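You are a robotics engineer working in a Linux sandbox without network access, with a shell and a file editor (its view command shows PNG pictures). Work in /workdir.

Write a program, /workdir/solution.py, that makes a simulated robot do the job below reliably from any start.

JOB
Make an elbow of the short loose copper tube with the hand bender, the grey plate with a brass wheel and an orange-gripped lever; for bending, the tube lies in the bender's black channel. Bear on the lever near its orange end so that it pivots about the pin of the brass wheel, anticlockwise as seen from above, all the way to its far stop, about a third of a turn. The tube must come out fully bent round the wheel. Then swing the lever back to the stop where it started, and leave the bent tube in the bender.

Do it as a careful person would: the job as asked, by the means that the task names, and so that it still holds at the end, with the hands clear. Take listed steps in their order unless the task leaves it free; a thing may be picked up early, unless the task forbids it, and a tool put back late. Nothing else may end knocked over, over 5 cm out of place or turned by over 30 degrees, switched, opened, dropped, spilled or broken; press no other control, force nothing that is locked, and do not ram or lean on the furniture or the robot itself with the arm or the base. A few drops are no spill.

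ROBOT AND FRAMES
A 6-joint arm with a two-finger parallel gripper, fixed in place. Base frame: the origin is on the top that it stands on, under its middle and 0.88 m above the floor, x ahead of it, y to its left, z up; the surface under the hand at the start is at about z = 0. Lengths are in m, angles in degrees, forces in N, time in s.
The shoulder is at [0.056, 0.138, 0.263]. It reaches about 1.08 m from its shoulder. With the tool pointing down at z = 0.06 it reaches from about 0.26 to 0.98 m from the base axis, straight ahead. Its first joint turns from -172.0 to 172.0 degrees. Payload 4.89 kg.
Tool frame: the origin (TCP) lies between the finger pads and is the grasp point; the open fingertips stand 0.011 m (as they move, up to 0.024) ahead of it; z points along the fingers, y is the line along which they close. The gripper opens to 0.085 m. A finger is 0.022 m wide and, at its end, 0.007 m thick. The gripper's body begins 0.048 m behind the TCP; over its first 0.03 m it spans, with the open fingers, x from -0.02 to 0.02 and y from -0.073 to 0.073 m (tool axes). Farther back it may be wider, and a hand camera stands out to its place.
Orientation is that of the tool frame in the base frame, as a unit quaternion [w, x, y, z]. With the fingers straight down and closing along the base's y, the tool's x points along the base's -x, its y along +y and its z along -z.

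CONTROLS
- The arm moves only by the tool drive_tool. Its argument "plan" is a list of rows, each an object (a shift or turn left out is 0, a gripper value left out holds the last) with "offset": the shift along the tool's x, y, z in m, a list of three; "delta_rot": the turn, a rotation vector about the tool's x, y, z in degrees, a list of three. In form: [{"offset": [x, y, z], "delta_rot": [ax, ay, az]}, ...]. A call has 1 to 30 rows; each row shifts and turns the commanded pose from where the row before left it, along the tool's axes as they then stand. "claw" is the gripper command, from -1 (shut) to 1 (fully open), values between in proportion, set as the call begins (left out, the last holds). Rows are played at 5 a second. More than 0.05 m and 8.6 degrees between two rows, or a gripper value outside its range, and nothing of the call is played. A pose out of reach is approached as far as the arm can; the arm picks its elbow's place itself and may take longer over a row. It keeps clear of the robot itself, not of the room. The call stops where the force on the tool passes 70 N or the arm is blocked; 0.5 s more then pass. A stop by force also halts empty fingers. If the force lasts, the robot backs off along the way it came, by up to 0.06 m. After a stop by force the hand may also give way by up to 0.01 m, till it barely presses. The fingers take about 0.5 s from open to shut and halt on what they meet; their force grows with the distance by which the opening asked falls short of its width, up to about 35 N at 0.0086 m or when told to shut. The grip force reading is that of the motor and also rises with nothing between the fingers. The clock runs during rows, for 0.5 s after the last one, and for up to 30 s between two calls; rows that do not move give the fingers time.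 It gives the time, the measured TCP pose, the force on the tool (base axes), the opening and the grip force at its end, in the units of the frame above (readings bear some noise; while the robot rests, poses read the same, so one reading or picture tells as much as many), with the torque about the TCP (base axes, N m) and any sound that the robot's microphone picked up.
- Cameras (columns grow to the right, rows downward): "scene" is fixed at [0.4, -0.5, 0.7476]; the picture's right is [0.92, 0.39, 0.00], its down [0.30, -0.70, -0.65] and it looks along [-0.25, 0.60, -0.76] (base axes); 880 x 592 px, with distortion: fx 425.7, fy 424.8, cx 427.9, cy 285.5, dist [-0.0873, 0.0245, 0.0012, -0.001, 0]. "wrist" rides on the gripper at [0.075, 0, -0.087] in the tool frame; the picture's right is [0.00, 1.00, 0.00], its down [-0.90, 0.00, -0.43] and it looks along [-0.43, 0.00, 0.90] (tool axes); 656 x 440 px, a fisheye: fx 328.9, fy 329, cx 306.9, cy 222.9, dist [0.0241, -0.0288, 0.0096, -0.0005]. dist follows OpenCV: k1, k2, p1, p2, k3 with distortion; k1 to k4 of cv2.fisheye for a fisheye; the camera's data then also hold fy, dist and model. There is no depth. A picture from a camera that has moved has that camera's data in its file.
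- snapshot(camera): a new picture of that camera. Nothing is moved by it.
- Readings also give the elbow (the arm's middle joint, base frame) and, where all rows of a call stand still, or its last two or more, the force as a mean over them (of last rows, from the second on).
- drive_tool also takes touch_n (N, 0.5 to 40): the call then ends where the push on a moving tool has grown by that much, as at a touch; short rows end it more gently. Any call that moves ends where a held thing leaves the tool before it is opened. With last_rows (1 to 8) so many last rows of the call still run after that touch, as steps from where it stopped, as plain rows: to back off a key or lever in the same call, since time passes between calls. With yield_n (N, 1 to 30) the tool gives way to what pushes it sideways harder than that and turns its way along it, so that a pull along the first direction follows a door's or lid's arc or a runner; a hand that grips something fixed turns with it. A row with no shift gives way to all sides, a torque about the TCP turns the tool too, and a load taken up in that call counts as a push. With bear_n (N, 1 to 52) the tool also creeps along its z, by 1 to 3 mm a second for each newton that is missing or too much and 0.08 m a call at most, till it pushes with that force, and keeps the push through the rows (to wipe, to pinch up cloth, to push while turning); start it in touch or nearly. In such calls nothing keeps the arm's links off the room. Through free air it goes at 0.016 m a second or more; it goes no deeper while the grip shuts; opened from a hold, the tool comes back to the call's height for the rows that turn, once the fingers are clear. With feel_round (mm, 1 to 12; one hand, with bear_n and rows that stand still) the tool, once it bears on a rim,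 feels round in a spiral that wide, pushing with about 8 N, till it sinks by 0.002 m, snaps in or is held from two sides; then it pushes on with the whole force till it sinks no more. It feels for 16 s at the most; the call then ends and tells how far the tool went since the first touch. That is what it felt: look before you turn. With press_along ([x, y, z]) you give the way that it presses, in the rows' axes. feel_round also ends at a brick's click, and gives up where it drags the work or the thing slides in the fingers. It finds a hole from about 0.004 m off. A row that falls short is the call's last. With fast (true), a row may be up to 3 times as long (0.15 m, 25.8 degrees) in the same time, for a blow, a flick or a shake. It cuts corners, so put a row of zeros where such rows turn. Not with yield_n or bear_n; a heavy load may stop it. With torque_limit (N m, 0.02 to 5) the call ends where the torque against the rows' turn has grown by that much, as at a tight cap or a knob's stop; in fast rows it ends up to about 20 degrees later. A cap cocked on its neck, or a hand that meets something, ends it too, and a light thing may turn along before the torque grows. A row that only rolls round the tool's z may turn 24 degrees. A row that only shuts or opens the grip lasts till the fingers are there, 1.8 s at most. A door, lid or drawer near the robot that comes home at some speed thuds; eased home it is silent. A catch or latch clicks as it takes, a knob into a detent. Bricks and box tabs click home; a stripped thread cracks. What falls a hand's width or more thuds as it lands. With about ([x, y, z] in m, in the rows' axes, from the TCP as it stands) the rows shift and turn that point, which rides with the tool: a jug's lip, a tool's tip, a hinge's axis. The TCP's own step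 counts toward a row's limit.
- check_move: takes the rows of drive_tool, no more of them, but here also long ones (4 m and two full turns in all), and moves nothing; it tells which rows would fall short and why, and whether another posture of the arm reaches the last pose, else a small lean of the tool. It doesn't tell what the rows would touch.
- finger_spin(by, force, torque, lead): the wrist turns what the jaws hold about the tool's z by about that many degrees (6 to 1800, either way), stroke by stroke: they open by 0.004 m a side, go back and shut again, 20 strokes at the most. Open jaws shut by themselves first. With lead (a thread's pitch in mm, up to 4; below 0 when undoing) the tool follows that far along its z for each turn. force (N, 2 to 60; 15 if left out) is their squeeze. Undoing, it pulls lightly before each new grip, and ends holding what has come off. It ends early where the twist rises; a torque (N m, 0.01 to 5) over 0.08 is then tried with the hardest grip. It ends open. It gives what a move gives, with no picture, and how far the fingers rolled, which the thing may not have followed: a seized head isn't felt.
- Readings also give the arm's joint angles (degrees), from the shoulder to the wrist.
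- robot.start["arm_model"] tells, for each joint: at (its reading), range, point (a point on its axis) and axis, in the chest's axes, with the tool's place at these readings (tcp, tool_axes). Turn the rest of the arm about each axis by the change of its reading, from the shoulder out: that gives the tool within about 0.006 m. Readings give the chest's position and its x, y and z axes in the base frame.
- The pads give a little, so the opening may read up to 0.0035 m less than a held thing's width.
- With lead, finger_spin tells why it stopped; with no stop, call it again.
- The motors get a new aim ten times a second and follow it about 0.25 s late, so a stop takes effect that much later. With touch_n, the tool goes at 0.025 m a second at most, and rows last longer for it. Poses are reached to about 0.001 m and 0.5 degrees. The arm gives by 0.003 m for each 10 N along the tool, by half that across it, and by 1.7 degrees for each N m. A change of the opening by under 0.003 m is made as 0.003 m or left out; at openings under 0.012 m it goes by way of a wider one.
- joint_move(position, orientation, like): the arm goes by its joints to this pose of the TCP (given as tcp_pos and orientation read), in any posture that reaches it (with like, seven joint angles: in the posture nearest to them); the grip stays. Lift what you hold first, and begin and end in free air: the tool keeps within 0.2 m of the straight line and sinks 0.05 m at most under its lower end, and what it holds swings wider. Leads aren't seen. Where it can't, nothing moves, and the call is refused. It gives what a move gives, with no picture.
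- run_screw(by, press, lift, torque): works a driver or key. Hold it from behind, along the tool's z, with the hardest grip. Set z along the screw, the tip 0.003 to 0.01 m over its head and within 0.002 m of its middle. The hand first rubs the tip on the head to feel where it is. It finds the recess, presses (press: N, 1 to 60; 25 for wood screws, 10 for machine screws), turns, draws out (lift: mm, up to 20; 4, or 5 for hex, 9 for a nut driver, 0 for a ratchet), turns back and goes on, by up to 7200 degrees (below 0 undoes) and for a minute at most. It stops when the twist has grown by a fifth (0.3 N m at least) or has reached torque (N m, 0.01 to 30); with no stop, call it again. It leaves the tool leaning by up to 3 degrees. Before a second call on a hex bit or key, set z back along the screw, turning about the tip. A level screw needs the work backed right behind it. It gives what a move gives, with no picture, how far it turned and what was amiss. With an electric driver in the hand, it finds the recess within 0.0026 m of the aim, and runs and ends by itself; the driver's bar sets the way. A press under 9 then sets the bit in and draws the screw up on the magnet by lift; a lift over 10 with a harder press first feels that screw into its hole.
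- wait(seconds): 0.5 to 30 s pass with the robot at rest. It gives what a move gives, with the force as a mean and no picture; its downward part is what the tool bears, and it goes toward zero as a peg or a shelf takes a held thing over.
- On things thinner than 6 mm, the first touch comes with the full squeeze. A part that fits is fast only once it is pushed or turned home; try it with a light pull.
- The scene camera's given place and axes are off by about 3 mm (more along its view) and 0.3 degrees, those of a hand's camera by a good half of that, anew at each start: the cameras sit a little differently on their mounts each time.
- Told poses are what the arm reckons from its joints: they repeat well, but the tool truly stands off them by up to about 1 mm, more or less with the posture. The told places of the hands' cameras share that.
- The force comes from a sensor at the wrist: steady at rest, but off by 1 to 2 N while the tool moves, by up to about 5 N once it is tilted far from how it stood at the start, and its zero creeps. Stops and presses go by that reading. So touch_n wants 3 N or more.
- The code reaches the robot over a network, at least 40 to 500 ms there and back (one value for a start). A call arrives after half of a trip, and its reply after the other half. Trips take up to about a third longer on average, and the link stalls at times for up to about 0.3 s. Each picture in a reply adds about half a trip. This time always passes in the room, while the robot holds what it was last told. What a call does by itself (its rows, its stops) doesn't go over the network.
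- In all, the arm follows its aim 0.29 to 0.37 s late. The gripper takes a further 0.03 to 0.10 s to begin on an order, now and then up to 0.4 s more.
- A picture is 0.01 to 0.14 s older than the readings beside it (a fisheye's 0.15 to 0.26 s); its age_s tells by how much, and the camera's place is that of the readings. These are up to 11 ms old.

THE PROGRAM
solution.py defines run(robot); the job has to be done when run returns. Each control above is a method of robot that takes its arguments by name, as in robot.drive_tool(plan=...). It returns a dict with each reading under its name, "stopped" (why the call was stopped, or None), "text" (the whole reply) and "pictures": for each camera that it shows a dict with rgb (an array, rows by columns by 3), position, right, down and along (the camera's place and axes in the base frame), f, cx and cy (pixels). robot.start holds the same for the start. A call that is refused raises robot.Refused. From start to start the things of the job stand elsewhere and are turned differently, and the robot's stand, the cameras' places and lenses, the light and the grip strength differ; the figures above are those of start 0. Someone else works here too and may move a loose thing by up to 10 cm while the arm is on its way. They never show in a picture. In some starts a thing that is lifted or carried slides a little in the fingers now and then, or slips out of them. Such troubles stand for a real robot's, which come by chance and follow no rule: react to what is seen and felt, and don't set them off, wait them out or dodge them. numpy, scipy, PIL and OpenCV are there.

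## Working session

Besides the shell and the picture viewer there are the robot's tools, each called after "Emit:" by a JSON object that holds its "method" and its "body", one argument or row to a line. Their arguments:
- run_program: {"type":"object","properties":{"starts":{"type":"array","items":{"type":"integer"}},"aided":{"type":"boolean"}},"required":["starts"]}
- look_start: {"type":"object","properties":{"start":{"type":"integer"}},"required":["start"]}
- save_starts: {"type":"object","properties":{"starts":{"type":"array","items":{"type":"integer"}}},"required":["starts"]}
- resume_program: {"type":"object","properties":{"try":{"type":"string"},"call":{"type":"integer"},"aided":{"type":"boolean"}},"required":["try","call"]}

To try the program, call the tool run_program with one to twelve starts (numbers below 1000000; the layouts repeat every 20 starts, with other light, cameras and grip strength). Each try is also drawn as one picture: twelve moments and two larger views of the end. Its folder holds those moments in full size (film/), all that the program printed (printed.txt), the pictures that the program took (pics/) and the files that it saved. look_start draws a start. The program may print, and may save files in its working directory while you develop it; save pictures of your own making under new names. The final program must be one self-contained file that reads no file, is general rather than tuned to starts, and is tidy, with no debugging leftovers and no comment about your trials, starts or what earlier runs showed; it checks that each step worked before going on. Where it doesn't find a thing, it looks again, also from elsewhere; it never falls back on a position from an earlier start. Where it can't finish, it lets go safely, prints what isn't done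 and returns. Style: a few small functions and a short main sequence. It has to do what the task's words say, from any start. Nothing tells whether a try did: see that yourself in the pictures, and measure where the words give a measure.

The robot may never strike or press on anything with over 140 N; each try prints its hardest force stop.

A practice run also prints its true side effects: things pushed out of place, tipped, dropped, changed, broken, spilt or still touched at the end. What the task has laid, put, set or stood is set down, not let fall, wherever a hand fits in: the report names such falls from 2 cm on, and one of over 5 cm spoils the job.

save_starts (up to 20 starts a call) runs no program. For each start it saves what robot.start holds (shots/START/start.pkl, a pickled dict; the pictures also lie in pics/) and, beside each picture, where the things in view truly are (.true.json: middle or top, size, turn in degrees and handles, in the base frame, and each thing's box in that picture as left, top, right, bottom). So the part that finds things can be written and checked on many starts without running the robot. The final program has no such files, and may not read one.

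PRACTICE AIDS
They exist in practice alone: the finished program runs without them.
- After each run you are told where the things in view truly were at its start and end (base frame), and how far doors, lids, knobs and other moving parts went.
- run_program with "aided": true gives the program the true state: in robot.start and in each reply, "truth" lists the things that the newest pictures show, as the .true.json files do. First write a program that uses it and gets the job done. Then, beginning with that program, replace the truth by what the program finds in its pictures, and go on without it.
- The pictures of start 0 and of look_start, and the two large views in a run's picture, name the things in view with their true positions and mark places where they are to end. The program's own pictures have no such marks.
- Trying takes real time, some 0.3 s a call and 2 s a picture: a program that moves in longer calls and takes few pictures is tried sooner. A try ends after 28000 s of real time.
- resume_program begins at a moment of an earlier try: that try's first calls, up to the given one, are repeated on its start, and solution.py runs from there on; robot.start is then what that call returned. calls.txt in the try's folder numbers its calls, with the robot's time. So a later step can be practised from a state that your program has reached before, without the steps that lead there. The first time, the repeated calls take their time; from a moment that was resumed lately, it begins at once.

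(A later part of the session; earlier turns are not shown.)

View /workdir/my/all.png

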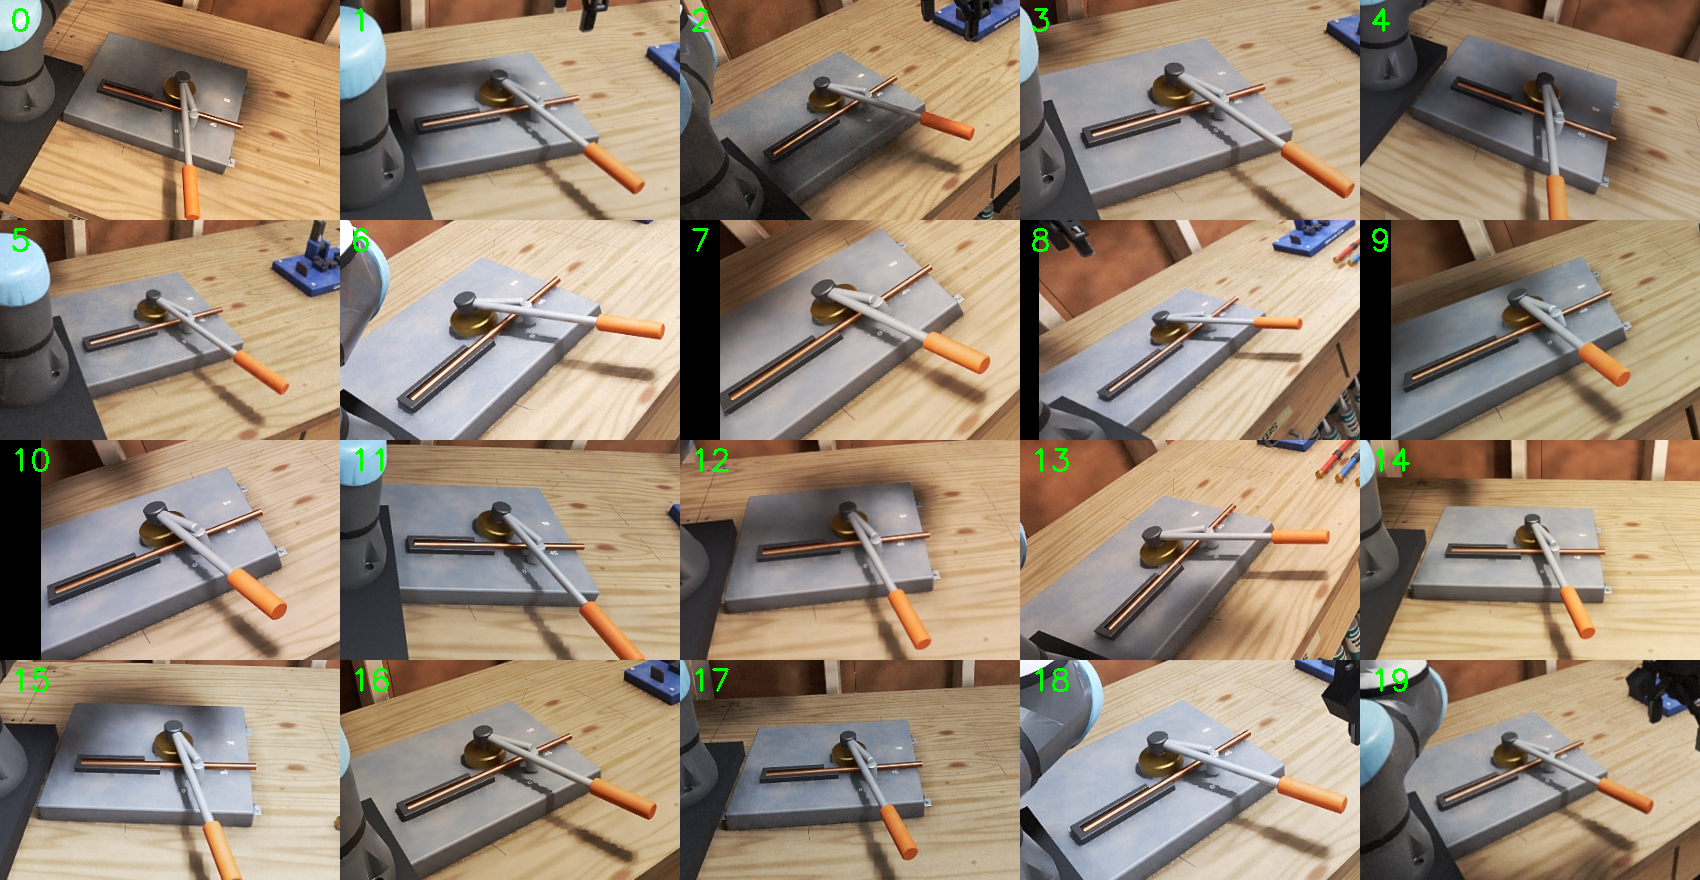

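View /workdir/my/z.png

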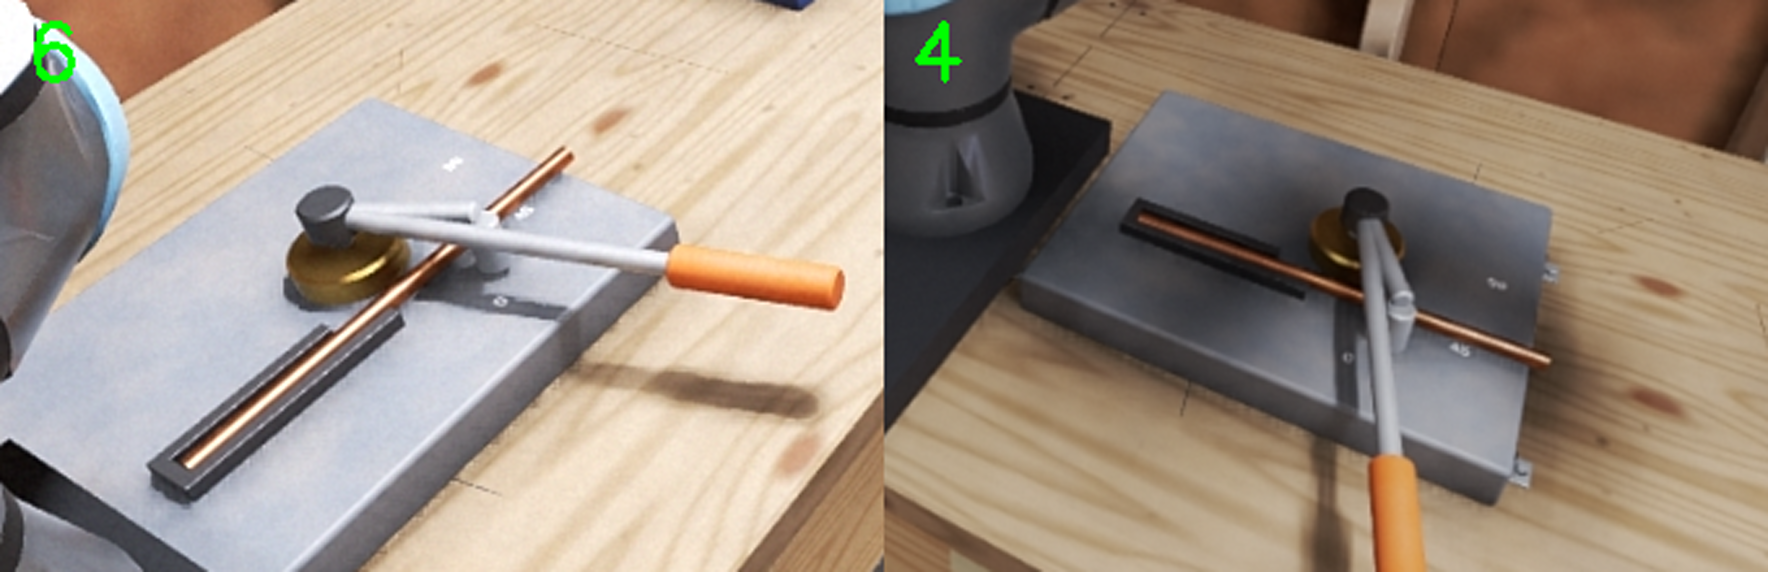

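```bash
cd /workdir; cat > solution.py <<'E'
import numpy as np, pickle
from scipy.spatial.transform import Rotation as Rot

def pose(r):
    w,x,y,z=r['orientation']
    return np.array(r['tcp_pos'],float), Rot.from_quat([x,y,z,w])
def down(yaw,tilt=0):
    return Rot.from_euler('z',yaw,degrees=True)*Rot.from_euler('y',180+tilt,degrees=True)
def rows(p,R,targets):
    out=[]
    for q,Q in targets:
        out.append({'offset':R.inv().apply(q-p).tolist(),'delta_rot':(R.inv()*Q).as_rotvec(degrees=True).tolist()})
        p,R=q,Q
    return out
def move(robot,r,q,Q,step=0.04,**kw):
    p,R=pose(r); q=np.array(q,float)
    rv=(R.inv()*Q).as_rotvec()
    n=int(max(np.linalg.norm(q-p)/step,np.degrees(np.linalg.norm(rv))/7,0))+1
    pl=rows(p,R,[(p+(q-p)*k/n,R*Rot.from_rotvec(rv*k/n)) for k in range(1,n+1)])
    for i in range(0,n,28):
        r=robot.drive_tool(plan=pl[i:i+28]+[{},{}],**kw)
    return r
def run(robot):
    r=robot.start
    L=[t for t in r['truth'] if t['name']=='bender lever'][0] if isinstance(r['truth'],list) else None
    print(L)
    pv=np.array(L['pivot']);h=np.array(L['handles'][0])
    a0=np.degrees(np.arctan2(*(h-pv)[1::-1]))
    shots=[]
    def snap():
        s=robot.snapshot(camera='wrist'); shots.append(s['pictures']['wrist']); return s
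    r=move(robot,r,[pv[0]+0.06,pv[1]-0.12,0.28],down(0));print(r['text'],list(r),list(r.get('pictures',{})));s=snap();print(s['text'],list(s))
    r=move(robot,r,[pv[0]+0.03,pv[1]-0.12,0.28],down(0,20));print(r['text']);snap()
    r=move(robot,r,[h[0],h[1],0.25],down(a0));print(r['text']);snap()
    r=move(robot,r,[h[0],h[1],0.15],down(a0),claw=0.3);print(r['text']);snap()
    r=move(robot,r,[h[0],h[1],h[2]],down(a0),step=0.02);print(r['text']);snap()
    r=robot.drive_tool(plan=[{}]*4,claw=-1);print(r['text']);snap()
    Rr=np.linalg.norm((h-pv)[:2])
    def P(a): return pv+Rr*np.array([np.cos(np.radians(a0+a)),np.sin(np.radians(a0+a)),0]),down(a0+a)
    def rep(a,r):
        p,R=pose(r); d=p-pv; ang=np.arctan2(d[1],d[0]); f=np.array(r['wrist_force'])
        print('cmd %.1f meas %.2f R %.4f z %.4f ft %.1f fr %.1f fz %.1f'%(a,np.degrees(ang)-a0,np.hypot(*d[:2]),p[2],f@[-np.sin(ang),np.cos(ang),0],f@[np.cos(ang),np.sin(ang),0],f[2]),r['torque'],r['opening'],r['finger_force'],r['stopped'],r['t'],r.get('sound'))
        return abs(f@[-np.sin(ang),np.cos(ang),0])
    a=0
    for b in list(range(5,116,5))+[116,117,118,119,120,121]:
        r=robot.drive_tool(plan=rows(*P(a),[P((a+b)/2),P(b)]));a=b
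        if rep(a,r)>55 or r['stopped']:break
    print(r['text'])
    s=robot.snapshot(camera='scene');print(s.get('truth'))
    for b in [118,116,114,112]+list(range(110,0,-10))+[5,2,1,0,-1,-2]:
        r=robot.drive_tool(plan=rows(*P(a),[P((a+b)/2),P(b)]));a=b
        if rep(a,r)>55 or r['stopped']:break
    r=robot.drive_tool(plan=rows(*P(a),[P(0)]))
    r=robot.drive_tool(plan=[{}]*4,claw=0.3)
    r=move(robot,r,[h[0],h[1],0.25],down(a0),step=0.02)
    r=move(robot,r,[pv[0]+0.03,pv[1]-0.08,0.28],down(0,20),claw=1);snap()
    pickle.dump(shots,open('shots.pkl','wb'))
E
```

```text
(no output)
```

Emit:
{"method": "run_program", "body": {
  "starts": [0],
  "aided": true
}}

```text
start 0: the program ran to its end; ended at 90 s after 68 calls; force stops 0; side effects: none; picture: runs/002_start0/film.png
truly, at the start (base frame, m): bender lever middle [0.406, 0.051, 0.083], turned to 0.0 degrees (shut 0.0, open 118.0); second tube wall middle [0.394, 0.142, 0.047], turned to 0.0 degrees (shut 0.0, open 31.0); third tube wall middle [0.458, 0.143, 0.047], turned to 0.0 degrees (shut 0.0, open 31.0); first tube wall middle [0.368, 0.141, 0.047], turned to 0.0 degrees (shut 0.0, open 31.0); crimp lever middle [0.92, 0.308, 0.215], turned to -0.0 degrees (shut 0.0, open 90.0); ringed tube joint middle [0.854, 0.05, 0.011], turned 0.0 degrees; soft copper tube middle [0.277, 0.14, 0.047], turned 1.0 degrees; ringed tube joint middle [0.854, -0.005, 0.011], turned 0.0 degrees
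truly, at the end (base frame, m): bender lever middle [0.406, 0.051, 0.083], turned to -0.0 degrees (shut 0.0, open 118.0); second tube wall middle [0.397, 0.172, 0.047], turned to 31.0 degrees (shut 0.0, open 31.0); soft copper tube middle [0.292, 0.142, 0.047], turned 3.0 degrees; third tube wall middle [0.398, 0.234, 0.047], turned to 31.0 degrees (shut 0.0, open 31.0); stubs drawer middle [0.267, 0.091, -0.14], slid to 0.0 (shut 0.0, open 0.368)
truly, parts that move: bender lever turns from 0 (shut) to 118 (open) degrees: 0 at the start, 0 to 118 on the way, -0 at the end; second tube wall turns from 0 (shut) to 31 (open) degrees: 0 at the start, 0 to 31 on the way, 31 at the end; third tube wall turns from 0 (shut) to 31 (open) degrees: 0 at the start, 0 to 31 on the way, 31 at the end; first tube wall turns from 0 (shut) to 31 (open) degrees: 0 at the start, 0 to 30.3 on the way, 30.3 at the end; crimp lever turns from 0 (shut) to 90 (open) degrees: -0 at the start, -0 to -0 on the way, -0 at the end; stubs drawer slides from 0 (shut) to 368 (open) mm: 0 at the start, 0 to 0 on the way, 0 at the end; caps drawer slides from 0 (shut) to 368 (open) mm: 0 at the start, 0 to 0 on the way, 0 at the end
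.0, 0.0], 'pivot': [0.92, 0.275, 0.07], 'now': -0.0, 'shut_open': [0.0, 90.0]}, {'name': 'caps drawer', 'centre': [0.802, 0.091, -0.14], 'handles': [[0.803, -0.163, -0.13]], 'moves': 'slides', 'axis': [0.0, -1.0, 0.0], 'now': 0.0, 'shut_open': [0.0, 0.368]}]
cmd 118.0 meas 118.25 R 0.2801 z 0.0849 ft -1.0 fr 6.4 fz 1.7 [-0.18, 0.26, 0.0] 0.0248 34.6 None 54.2 None
cmd 116.0 meas 117.44 R 0.2800 z 0.0849 ft 15.7 fr 5.3 fz 3.0 [-0.35, 0.12, 0.41] 0.0248 34.9 None 55.5 None
cmd 114.0 meas 115.35 R 0.2801 z 0.0849 ft 16.4 fr 4.5 fz 3.6 [-0.47, 0.03, 0.19] 0.0248 34.4 None 56.8 None
cmd 112.0 meas 113.31 R 0.2801 z 0.0849 ft 15.9 fr 5.1 fz 3.0 [-0.3, 0.01, 0.35] 0.0248 34.9 None 58.0 None
cmd 110.0 meas 111.37 R 0.2798 z 0.0850 ft 15.9 fr 5.0 fz 3.5 [-0.35, 0.11, 0.39] 0.0248 35.2 None 59.3 None
cmd 100.0 meas 101.30 R 0.2800 z 0.0848 ft 16.4 fr 6.0 fz 2.2 [-0.17, -0.02, 0.22] 0.0248 34.6 None 60.6 None
cmd 90.0 meas 91.21 R 0.2798 z 0.0849 ft 16.0 fr 4.7 fz 0.7 [-0.06, -0.05, 0.31] 0.0248 35.0 None 61.9 None
cmd 80.0 meas 81.31 R 0.2797 z 0.0847 ft 16.4 fr 4.0 fz 1.9 [-0.2, 0.15, 0.2] 0.0248 35.0 None 63.1 None
cmd 70.0 meas 71.02 R 0.2798 z 0.0848 ft 16.4 fr 7.3 fz 0.2 [-0.1, 0.0, 0.14] 0.0248 34.6 None 64.4 None
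cmd 60.0 meas 61.13 R 0.2796 z 0.0849 ft 16.7 fr 6.2 fz 0.1 [-0.12, 0.03, 0.2] 0.0248 35.2 None 65.7 None
cmd 50.0 meas 50.92 R 0.2796 z 0.0848 ft 16.6 fr 6.4 fz -0.1 [-0.34, 0.17, 0.14] 0.0248 34.8 None 66.9 None
cmd 40.0 meas 40.96 R 0.2796 z 0.0848 ft 17.0 fr 5.1 fz 0.1 [0.01, 0.02, 0.02] 0.0248 34.1 None 68.2 None
cmd 30.0 meas 30.96 R 0.2796 z 0.0849 ft 16.2 fr 2.4 fz 0.2 [-0.09, -0.26, 0.19] 0.0248 34.4 None 69.5 None
cmd 20.0 meas 20.79 R 0.2795 z 0.0847 ft 16.5 fr 3.4 fz 0.6 [0.16, 0.08, 0.2] 0.0248 34.9 None 70.8 None
cmd 10.0 meas 10.70 R 0.2797 z 0.0846 ft 17.0 fr 0.6 fz 0.4 [-0.11, -0.07, 0.11] 0.0248 34.4 None 72.2 None
cmd 5.0 meas 5.67 R 0.2795 z 0.0849 ft 16.9 fr 2.4 fz 0.1 [-0.3, 0.23, 0.16] 0.0248 34.5 None 73.4 None
cmd 2.0 meas 2.73 R 0.2797 z 0.0846 ft 16.8 fr 0.4 fz 0.0 [-0.24, 0.12, 0.11] 0.0248 35.0 None 74.7 None
cmd 1.0 meas 1.81 R 0.2799 z 0.0848 ft 16.7 fr 0.1 fz 0.2 [0.12, 0.0, 0.14] 0.0248 34.3 None 76.0 None
cmd 0.0 meas 0.66 R 0.2797 z 0.0848 ft 16.8 fr -0.6 fz 0.5 [-0.15, 0.15, 0.14] 0.0248 34.6 None 77.2 None
cmd -1.0 meas 0.06 R 0.2798 z 0.0847 ft 23.3 fr 0.6 fz 0.4 [0.23, 0.36, 0.31] 0.0248 34.7 None 78.5 None
cmd -2.0 meas 0.04 R 0.2797 z 0.0847 ft 41.2 fr 0.5 fz -0.4 [0.13, 0.27, 0.72] 0.0248 34.6 None 80.0 None
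```

```bash
cd /workdir; ls runs/002_start0 runs/002_start0/*/ | head -60; cut -c1-260 runs/002_start0/printed.txt | grep -v -e chest -e elbow | head -110
```

```text
runs/002_start0:
calls.txt
film
film.png
pics
printed.txt
shots.pkl
solution.py

runs/002_start0/film/:
00_0s.png
01_15s.png
02_20s.png
03_31s.png
04_36s.png
05_46s.png
06_51s.png
07_58s.png
08_63s.png
09_73s.png
10_79s.png
11_90s.png

runs/002_start0/pics/:
000_scene.json
000_scene.png
000_wrist.json
000_wrist.png
002_wrist.json
002_wrist.png
004_wrist.json
004_wrist.png
007_wrist.json
007_wrist.png
009_wrist.json
009_wrist.png
011_wrist.json
011_wrist.png
014_wrist.json
014_wrist.png
051_scene.json
051_scene.png
083_wrist.json
083_wrist.png
{'name': 'bender lever', 'centre': [0.406, 0.051, 0.083], 'handles': [[0.44, -0.076, 0.085]], 'moves': 'turns', 'axis': [0.0, 0.0, 1.0], 'pivot': [0.36, 0.192, 0.085], 'now': 0.0, 'shut_open': [0.0, 118.0]}
t: 2.4
tcp_pos: [0.4198, 0.0722, 0.2806]
orientation: [0.0, -0.001, 1.0, -0.001]
wrist_force: [0.5, -0.1, 0.2]
mean force: [-0.09, -0.47, -0.06]
torque: [0.03, 0.09, 0.0]
opening: 0.0852
finger_force: 0.1
joint angles: [-10.0, -16.6, 0.0, 128.7, 112.1, 90.1, -10.1]
joints allow a turn about the tool's z of: [180.0, -160.0]
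taken ['stopped', 'text', 'taken', 'truth', 'pictures']
t: 4.5
tcp_pos: [0.3902, 0.072, 0.2796]
orientation: [-0.174, -0.001, 0.985, 0.001]
wrist_force: [0.2, 0.6, -0.4]
mean force: [0.03, 0.38, -0.01]
torque: [-0.09, 0.04, 0.01]
opening: 0.0852
finger_force: 0.0
joint angles: [-8.8, -8.4, 0.0, 119.7, 91.5, 93.0, -8.3]
joints allow a turn about the tool's z of: [180.0, -160.0]
t: 8.3
tcp_pos: [0.4391, -0.0765, 0.2498]
orientation: [-0.001, 0.598, 0.802, 0.001]
wrist_force: [0.3, 0.1, 0.1]
mean force: [0.2, -0.28, 0.09]
torque: [-0.04, 0.04, -0.01]
opening: 0.0852
finger_force: 0.1
joint angles: [-31.7, -11.0, 0.0, 129.6, 118.6, 90.0, 41.8]
joints allow a turn about the tool's z of: [130.0, -210.0]
t: 10.4
tcp_pos: [0.4398, -0.0761, 0.1501]
orientation: [0.0, 0.6, 0.8, 0.0]
wrist_force: [0.1, 0.0, 0.6]
mean force: [0.62, -0.32, -0.13]
torque: [-0.01, 0.02, 0.02]
opening: 0.0552
finger_force: 0.0
joint angles: [-31.6, 0.8, 0.0, 138.2, 139.0, 90.0, 42.1]
joints allow a turn about the tool's z of: [130.0, -210.0]
t: 12.8
tcp_pos: [0.44, -0.0766, 0.0846]
orientation: [-0.001, 0.596, 0.803, 0.0]
wrist_force: [0.1, -0.3, 0.3]
mean force: [0.19, -0.39, 0.07]
torque: [0.04, 0.0, 0.01]
opening: 0.0552
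finger_force: 0.0
joint angles: [-31.6, 12.3, 0.0, 141.4, 153.5, 90.0, 41.6]
joints allow a turn about the tool's z of: [130.0, -210.0]
t: 15.0
tcp_pos: [0.4405, -0.0764, 0.085]
orientation: [-0.002, 0.596, 0.803, -0.001]
wrist_force: [2.9, 1.9, 3.2]
mean force: [2.04, 0.9, 1.15]
torque: [-0.11, 0.45, -0.18]
opening: 0.0248
finger_force: 34.3
joint angles: [-31.5, 12.3, 0.0, 141.2, 153.3, 90.1, 41.8]
joints allow a turn about the tool's z of: [130.0, -210.0]
cmd 5.0 meas 4.08 R 0.2801 z 0.0849 ft -16.1 fr 2.1 fz 2.5 [-0.22, -0.02, -0.32] 0.0248 35.4 None 16.5 None
cmd 10.0 meas 9.04 R 0.2801 z 0.0848 ft -16.3 fr 2.3 fz 3.5 [0.07, 0.19, -0.27] 0.0248 34.7 None 17.8 None
cmd 15.0 meas 14.12 R 0.2799 z 0.0849 ft -16.3 fr 3.5 fz 2.5 [0.21, 0.17, -0.31] 0.0248 35.4 None 19.1 None
cmd 20.0 meas 18.99 R 0.2799 z 0.0847 ft -15.9 fr 2.9 fz 2.9 [-0.14, 0.29, -0.35] 0.0248 34.7 None 20.4 None
cmd 25.0 meas 23.67 R 0.2800 z 0.0849 ft -21.0 fr 1.4 fz 3.2 [0.03, 0.15, -0.42] 0.0248 35.3 None 21.6 None
cmd 30.0 meas 28.73 R 0.2800 z 0.0848 ft -20.9 fr 4.8 fz 2.5 [0.19, 0.2, -0.36] 0.0248 34.4 None 22.9 None
cmd 35.0 meas 33.78 R 0.2801 z 0.0848 ft -21.0 fr 2.1 fz 2.2 [0.23, 0.21, -0.37] 0.0248 35.1 None 24.2 None
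cmd 40.0 meas 38.68 R 0.2799 z 0.0848 ft -20.9 fr 2.7 fz 1.5 [0.15, 0.16, -0.34] 0.0248 34.4 None 25.5 None
cmd 45.0 meas 43.82 R 0.2799 z 0.0846 ft -20.3 fr 1.1 fz 0.9 [-0.36, -0.21, -0.43] 0.0248 34.4 None 27.0 None
cmd 50.0 meas 48.52 R 0.2799 z 0.0848 ft -21.6 fr 2.5 fz 2.1 [-0.09, 0.2, -0.36] 0.0248 34.9 None 28.3 None
cmd 55.0 meas 53.57 R 0.2800 z 0.0846 ft -21.5 fr 2.5 fz 1.7 [-0.14, 0.12, -0.5] 0.0248 34.8 None 29.6 None
cmd 60.0 meas 58.52 R 0.2800 z 0.0846 ft -21.3 fr 2.5 fz 1.1 [-0.11, 0.1, -0.45] 0.0248 35.0 None 30.9 None
cmd 65.0 meas 63.55 R 0.2800 z 0.0849 ft -21.3 fr 4.1 fz -0.1 [-0.03, 0.08, -0.45] 0.0248 34.3 None 32.1 None
cmd 70.0 meas 68.58 R 0.2799 z 0.0847 ft -21.0 fr 6.1 fz 0.5 [0.05, 0.32, -0.49] 0.0248 34.8 None 33.4 None
cmd 75.0 meas 73.50 R 0.2802 z 0.0847 ft -22.4 fr 2.8 fz 1.8 [-0.03, -0.02, -0.47] 0.0248 34.5 None 34.6 None
cmd 80.0 meas 78.46 R 0.2800 z 0.0847 ft -22.7 fr 3.3 fz 2.3 [0.0, 0.23, -0.39] 0.0248 34.8 None 35.9 None
cmd 85.0 meas 83.43 R 0.2801 z 0.0849 ft -22.6 fr 4.1 fz 1.5 [-0.04, 0.0, -0.33] 0.0248 34.6 None 37.2 None
cmd 90.0 meas 88.48 R 0.2802 z 0.0846 ft -21.9 fr 6.0 fz 0.8 [-0.03, 0.27, -0.43] 0.0248 35.0 None 38.4 None
cmd 95.0 meas 93.48 R 0.2803 z 0.0845 ft -22.3 fr 5.1 fz 0.6 [-0.18, 0.07, -0.38] 0.0248 35.0 None 39.7 None
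cmd 100.0 meas 98.59 R 0.2801 z 0.0848 ft -22.2 fr 6.3 fz 0.7 [0.04, 0.14, -0.36] 0.0248 34.3 None 41.0 None
cmd 105.0 meas 103.62 R 0.2801 z 0.0847 ft -21.7 fr 5.1 fz -0.2 [0.08, -0.25, -0.43] 0.0248 34.6 None 42.3 None
cmd 110.0 meas 108.55 R 0.2804 z 0.0846 ft -21.6 fr 6.9 fz 0.5 [-0.09, 0.13, -0.38] 0.0248 34.6 None 43.5 None
cmd 115.0 meas 113.55 R 0.2803 z 0.0848 ft -22.5 fr 6.2 fz 0.0 [0.03, -0.38, -0.59] 0.0248 34.8 None 44.8 None
cmd 116.0 meas 114.61 R 0.2804 z 0.0847 ft -22.1 fr 6.9 fz -0.1 [0.07, -0.6, -0.44] 0.0248 34.7 None 46.3 None
cmd 117.0 meas 115.67 R 0.2803 z 0.0848 ft -22.3 fr 6.4 fz 0.0 [0.09, -0.54, -0.58] 0.0248 35.2 None 47.6 None
cmd 118.0 meas 116.57 R 0.2804 z 0.0848 ft -22.8 fr 6.6 fz -0.1 [-0.06, 0.36, -0.32] 0.0248 34.7 None 48.9 None
cmd 119.0 meas 117.63 R 0.2803 z 0.0849 ft -21.9 fr 5.3 fz 0.3 [0.06, -0.52, -0.5] 0.0248 34.9 None 50.1 None
cmd 120.0 meas 118.26 R 0.2802 z 0.0848 ft -26.7 fr 4.4 fz 0.2 [0.11, -0.46, -0.66] 0.0248 34.7 None 51.4 None
cmd 121.0 meas 118.28 R 0.2801 z 0.0848 ft -40.4 fr 5.2 fz 0.0 [0.12, 0.11, -0.83] 0.0248 34.7 None 52.7 None
t: 52.7
tcp_pos: [0.5584, 0.3897, 0.0848]
orientation: [0.002, -0.388, 0.922, -0.008]
wrist_force: [32.2, -25.0, 0.0]
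torque: [0.12, 0.11, -0.83]
opening: 0.0248
finger_force: 34.7
joint angles: [26.1, 35.5, 0.0, 100.7, 136.4, 90.9, -19.5]
joints allow a turn about the tool's z of: [190.0, -150.0]
[{'name': 'bender lever', 'centre': [0.463, 0.299, 0.083], 'handles': [[0.559, 0.389, 0.085]], 'moves': 'turns', 'axis': [0.0, 0.0, 1.0], 'pivot': [0.36, 0.192, 0.085], 'now': 118.0, 'shut_open': [0.0, 118.0]}, {'name': 'second tube wall', 'centre': [0.397, 0.
cmd 118.0 meas 118.25 R 0.2801 z 0.0849 ft -1.0 fr 6.4 fz 1.7 [-0.18, 0.26, 0.0] 0.0248 34.6 None 54.2 None
cmd 116.0 meas 117.44 R 0.2800 z 0.0849 ft 15.7 fr 5.3 fz 3.0 [-0.35, 0.12, 0.41] 0.0248 34.9 None 55.5 None
cmd 114.0 meas 115.35 R 0.2801 z 0.0849 ft 16.4 fr 4.5 fz 3.6 [-0.47, 0.03, 0.19] 0.0248 34.4 None 56.8 None
cmd 112.0 meas 113.31 R 0.2801 z 0.0849 ft 15.9 fr 5.1 fz 3.0 [-0.3, 0.01, 0.35] 0.0248 34.9 None 58.0 None
cmd 110.0 meas 111.37 R 0.2798 z 0.0850 ft 15.9 fr 5.0 fz 3.5 [-0.35, 0.11, 0.39] 0.0248 35.2 None 59.3 None
cmd 100.0 meas 101.30 R 0.2800 z 0.0848 ft 16.4 fr 6.0 fz 2.2 [-0.17, -0.02, 0.22] 0.0248 34.6 None 60.6 None
cmd 90.0 meas 91.21 R 0.2798 z 0.0849 ft 16.0 fr 4.7 fz 0.7 [-0.06, -0.05, 0.31] 0.0248 35.0 None 61.9 None
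cmd 80.0 meas 81.31 R 0.2797 z 0.0847 ft 16.4 fr 4.0 fz 1.9 [-0.2, 0.15, 0.2] 0.0248 35.0 None 63.1 None
cmd 70.0 meas 71.02 R 0.2798 z 0.0848 ft 16.4 fr 7.3 fz 0.2 [-0.1, 0.0, 0.14] 0.0248 34.6 None 64.4 None
```

View /workdir/runs/002_start0/film.png

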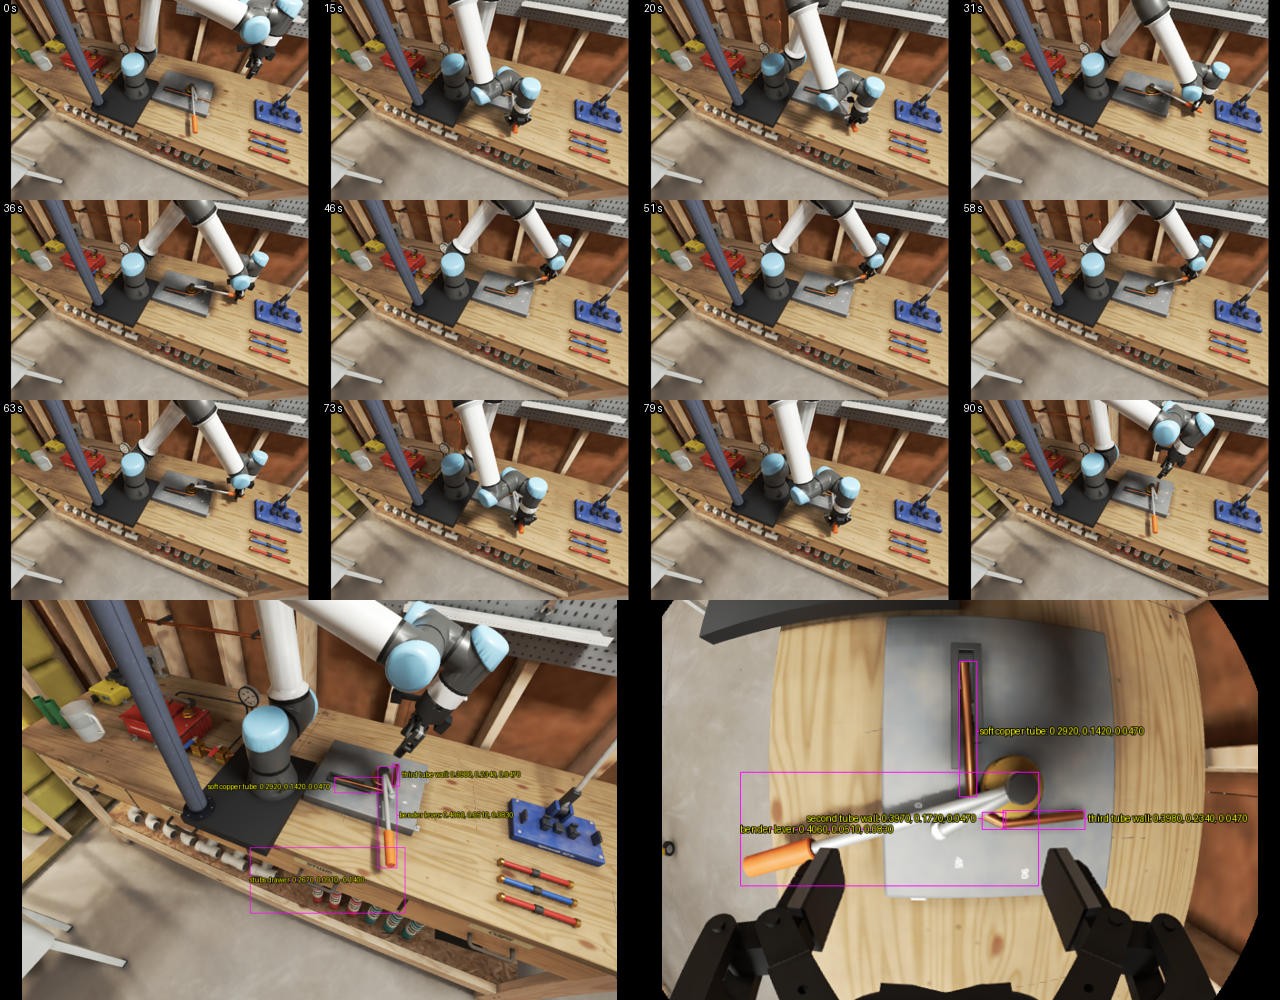

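```bash
cd /workdir; python3 -c "
import cv2,numpy as np
a=[cv2.imread(f'runs/002_start0/pics/{n}_wrist.png') for n in ('002','004','007','009','014','083')]
cv2.imwrite('my/w.png',np.vstack([np.hstack(a[:2]),np.hstack(a[2:4]),np.hstack(a[4:])]))
cv2.imwrite('my/w2.png',cv2.resize(np.hstack([a[1][20:330,60:460],a[5][20:330,60:460]]),None,fx=2.2,fy=2.2,interpolation=cv2.INTER_CUBIC))
"; cat runs/002_start0/calls.txt | head -20 | cut -c1-200
```

```text
1 2.4 s drive_tool
2 2.6 s snapshot
3 4.5 s drive_tool
4 4.7 s snapshot
5 8.3 s drive_tool
6 8.5 s snapshot
7 10.4 s drive_tool
8 10.6 s snapshot
9 12.8 s drive_tool
10 13.0 s snapshot
11 15.0 s drive_tool
12 15.1 s snapshot
13 16.5 s drive_tool
14 17.8 s drive_tool
15 19.1 s drive_tool
16 20.4 s drive_tool
17 21.6 s drive_tool
18 22.9 s drive_tool
19 24.2 s drive_tool
20 25.5 s drive_tool
```

View /workdir/my/w.png

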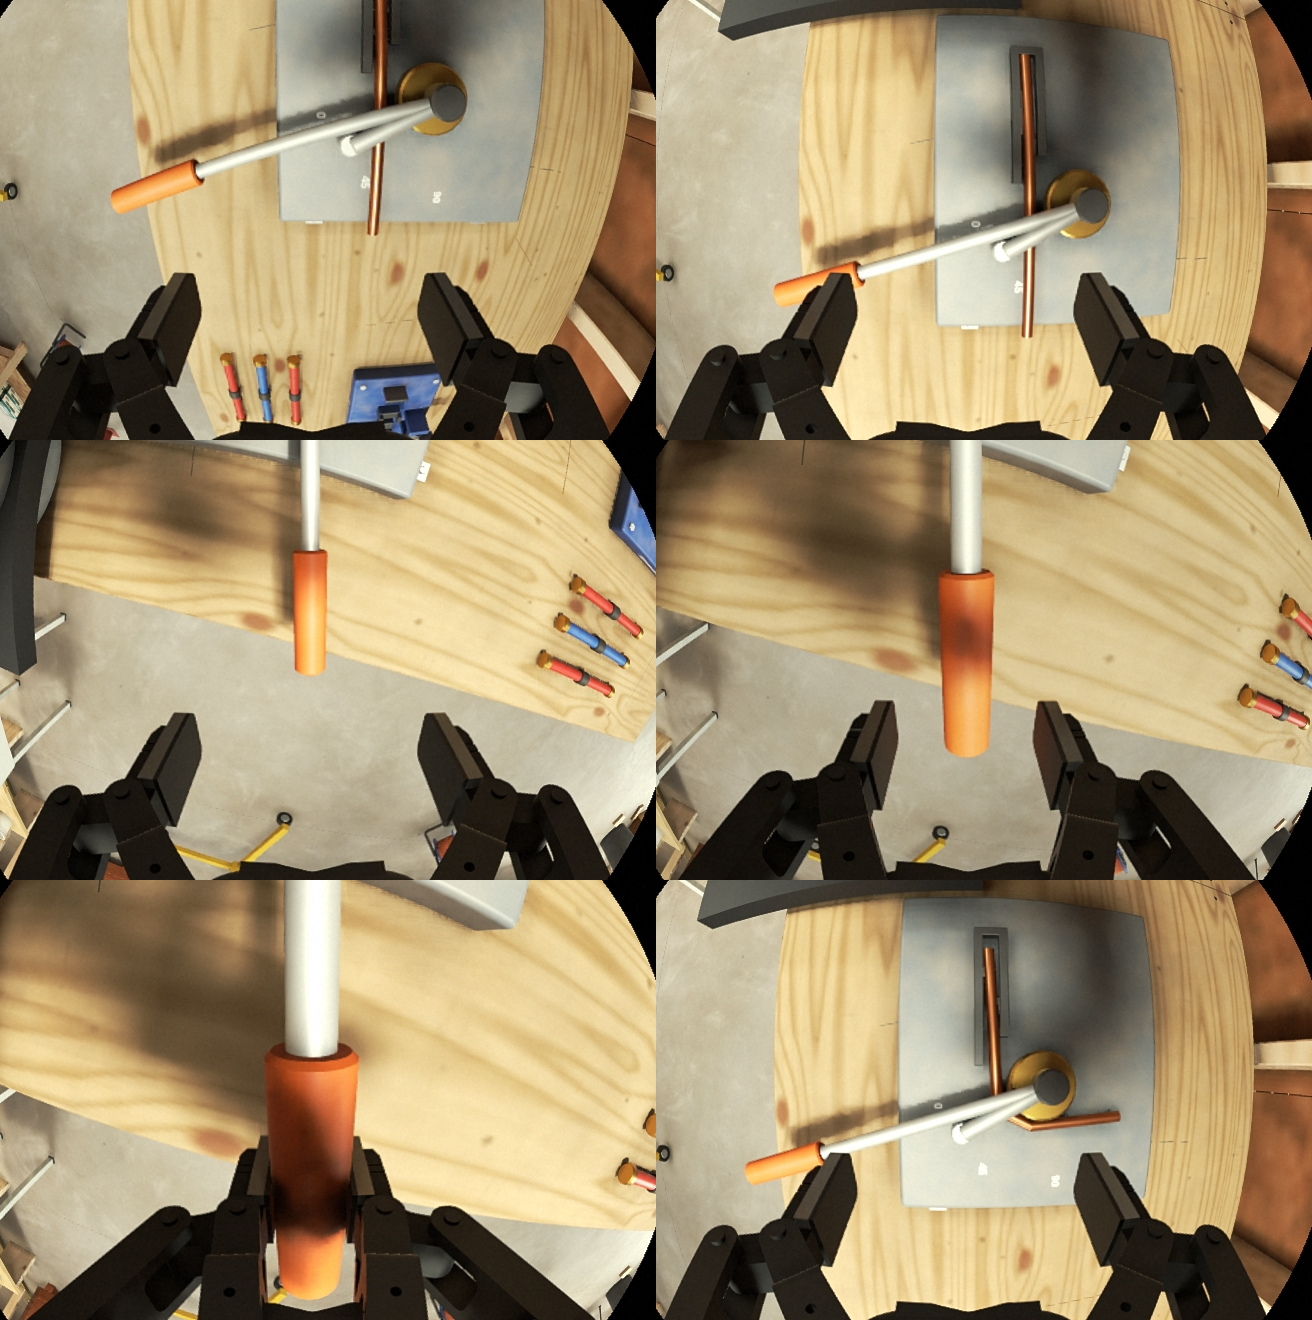

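View /workdir/my/w2.png

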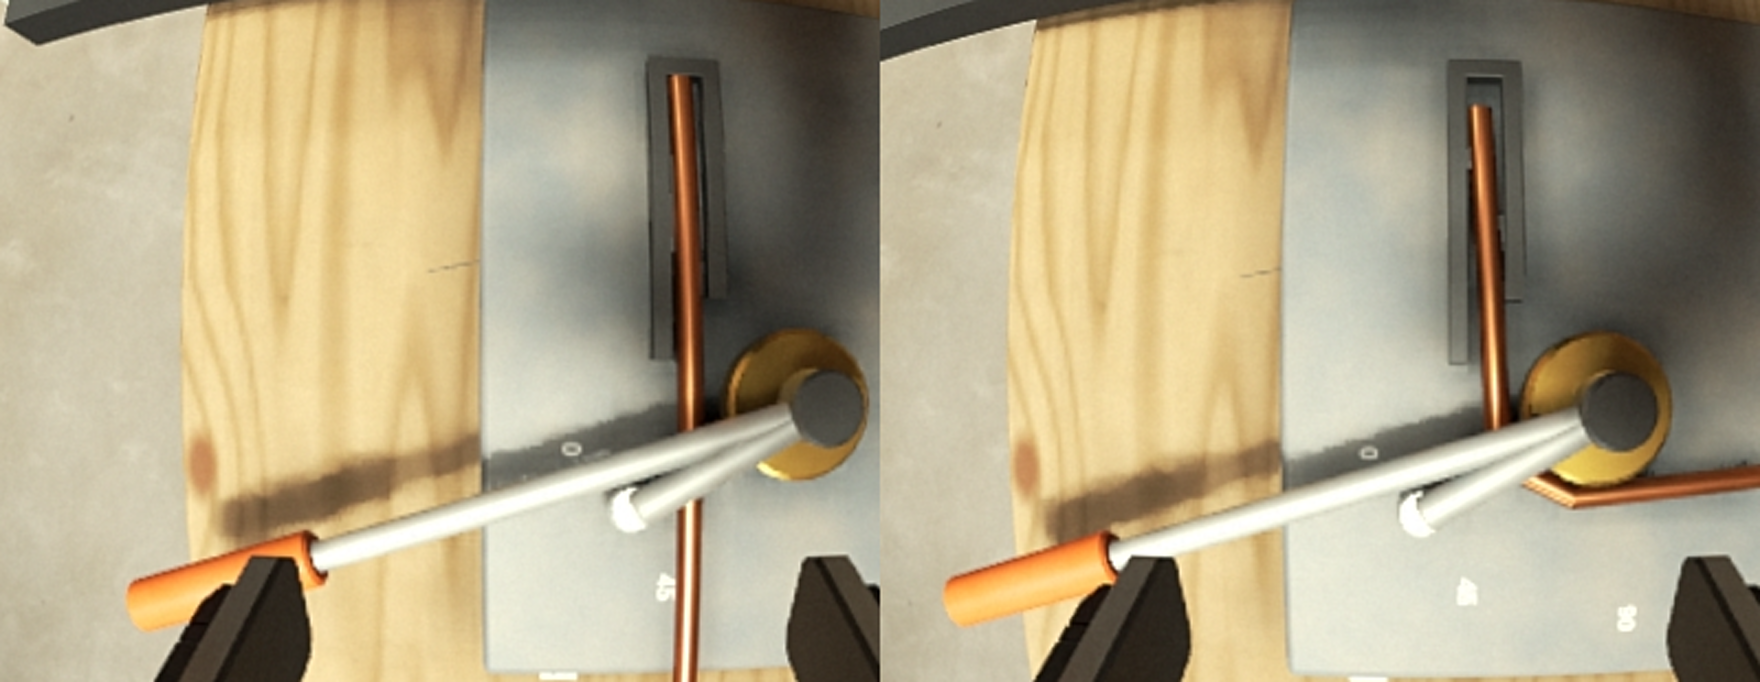

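```bash
cd /workdir; cat > solution.py <<'E'
import numpy as np, pickle
from scipy.spatial.transform import Rotation

def heading(angle):
    return np.array([np.cos(np.radians(angle)), np.sin(np.radians(angle))])
def bearing(v):
    return np.degrees(np.arctan2(v[1], v[0]))
def wrap(a):
    return (a + 180) % 360 - 180
def upright(xy, z, yaw):
    return np.array([*xy, z]), Rotation.from_euler("yz", [180, yaw], degrees=True)

class Arm:
    def __init__(self, robot):
        self.robot, self.now = robot, robot.start
        self.aim = self.pose()
    def pose(self):
        return np.array(self.now["tcp_pos"]), Rotation.from_quat(np.roll(self.now["orientation"], -1))
    def follow(self, poses, **options):
        plan = []
        for place, turn in poses:
            back = self.aim[1].inv()
            plan.append({"offset": back.apply(place - self.aim[0]).tolist(),
                         "delta_rot": (back * turn).as_rotvec(degrees=True).tolist()})
            self.aim = place, turn
        self.now = self.robot.drive_tool(plan=plan + [{}, {}], **options)
        if self.now["stopped"]:
            print('STOPPED', self.now['text'])
            self.aim = self.pose()
        return not self.now["stopped"]
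    def go(self, goal, step=0.04, **options):
        place, turn = self.aim = self.pose()
        shift, spin = goal[0] - place, (turn.inv() * goal[1]).as_rotvec()
        n = 1 + int(max(np.linalg.norm(shift) / step, np.degrees(np.linalg.norm(spin)) / 7))
        poses = [(place + shift * k, turn * Rotation.from_rotvec(spin * k)) for k in np.arange(1, n + 1) / n]
        return all(self.follow(poses[i:i + 28], **options) for i in range(0, n, 28))

def run(robot):
    arm=Arm(robot)
    L=[t for t in robot.start['truth'] if t['name']=='bender lever'][0]
    pv=np.array(L['pivot'][:2]);h=np.array(L['handles'][0]); z=h[2]; h=h[:2]
    a0=bearing(h-pv); u=heading(a0)
    shots=[robot.start['pictures']['scene']]
    def snap():
        s=robot.snapshot(camera='wrist'); shots.append(s['pictures']['wrist'])
    arm.go(upright(pv+0.075*u,0.28,a0),claw=1);snap()
    arm.go(upright(h+0.05*u,0.22,a0));snap()
    arm.go(upright(h,0.15,a0),claw=0.4)
    arm.go(upright(h,z,a0),step=0.015)
    arm.follow([arm.aim]*3,claw=-1)
    print(arm.now['text'], list(arm.now))
    st=dict(a=0,r=np.linalg.norm(h-pv),z=z)
    def step(b):
        n=1+int(abs(b-st['a'])/3)
        arm.follow([upright(pv+st['r']*heading(a0+a),st['z'],a0+a) for a in np.linspace(st['a'],b,n+1)[1:]])
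        st['a']=b
        r=arm.now; p=np.array(r['tcp_pos']); ang=bearing(p[:2]-pv); f=np.array(r.get('mean force',r['wrist_force']))
        fr=f[:2]@heading(ang); ft=f[:2]@heading(ang+90)
        st['r']+=1e-4*fr; st['z']+=1.5e-4*f[2]
        print('cmd %.1f meas %.2f R %.4f z %.4f ft %.1f fr %.1f fz %.1f'%(b,ang-a0,np.linalg.norm(p[:2]-pv),p[2],ft,fr,f[2]),r['opening'],r['finger_force'],r['stopped'],r['t'],[l for l in r['text'].split('\n') if 'sound' in l or 'hear' in l])
        return ang-a0,ft
    for b in np.linspace(0,112,9)[1:]: m,f0=step(b)
    while st['a']<130:
        m,f=step(st['a']+0.7)
        if abs(f)>abs(f0)+10: break
    for b in np.linspace(st['a'],3,9)[1:]: m,f0=step(b)
    while st['a']>-10:
        m,f=step(st['a']-0.7)
        if abs(f)>abs(f0)+10: break
    step(m-0.2)
    arm.follow([arm.aim]*3,claw=0.4)
    arm.go(upright(h,0.2,a0),step=0.02)
    arm.go(upright(pv+0.035*u,0.28,a0),claw=1);snap()
    pickle.dump(dict(shots=shots,pv=pv,h=h),open('shots.pkl','wb'))
E
```

```text
(no output)
```

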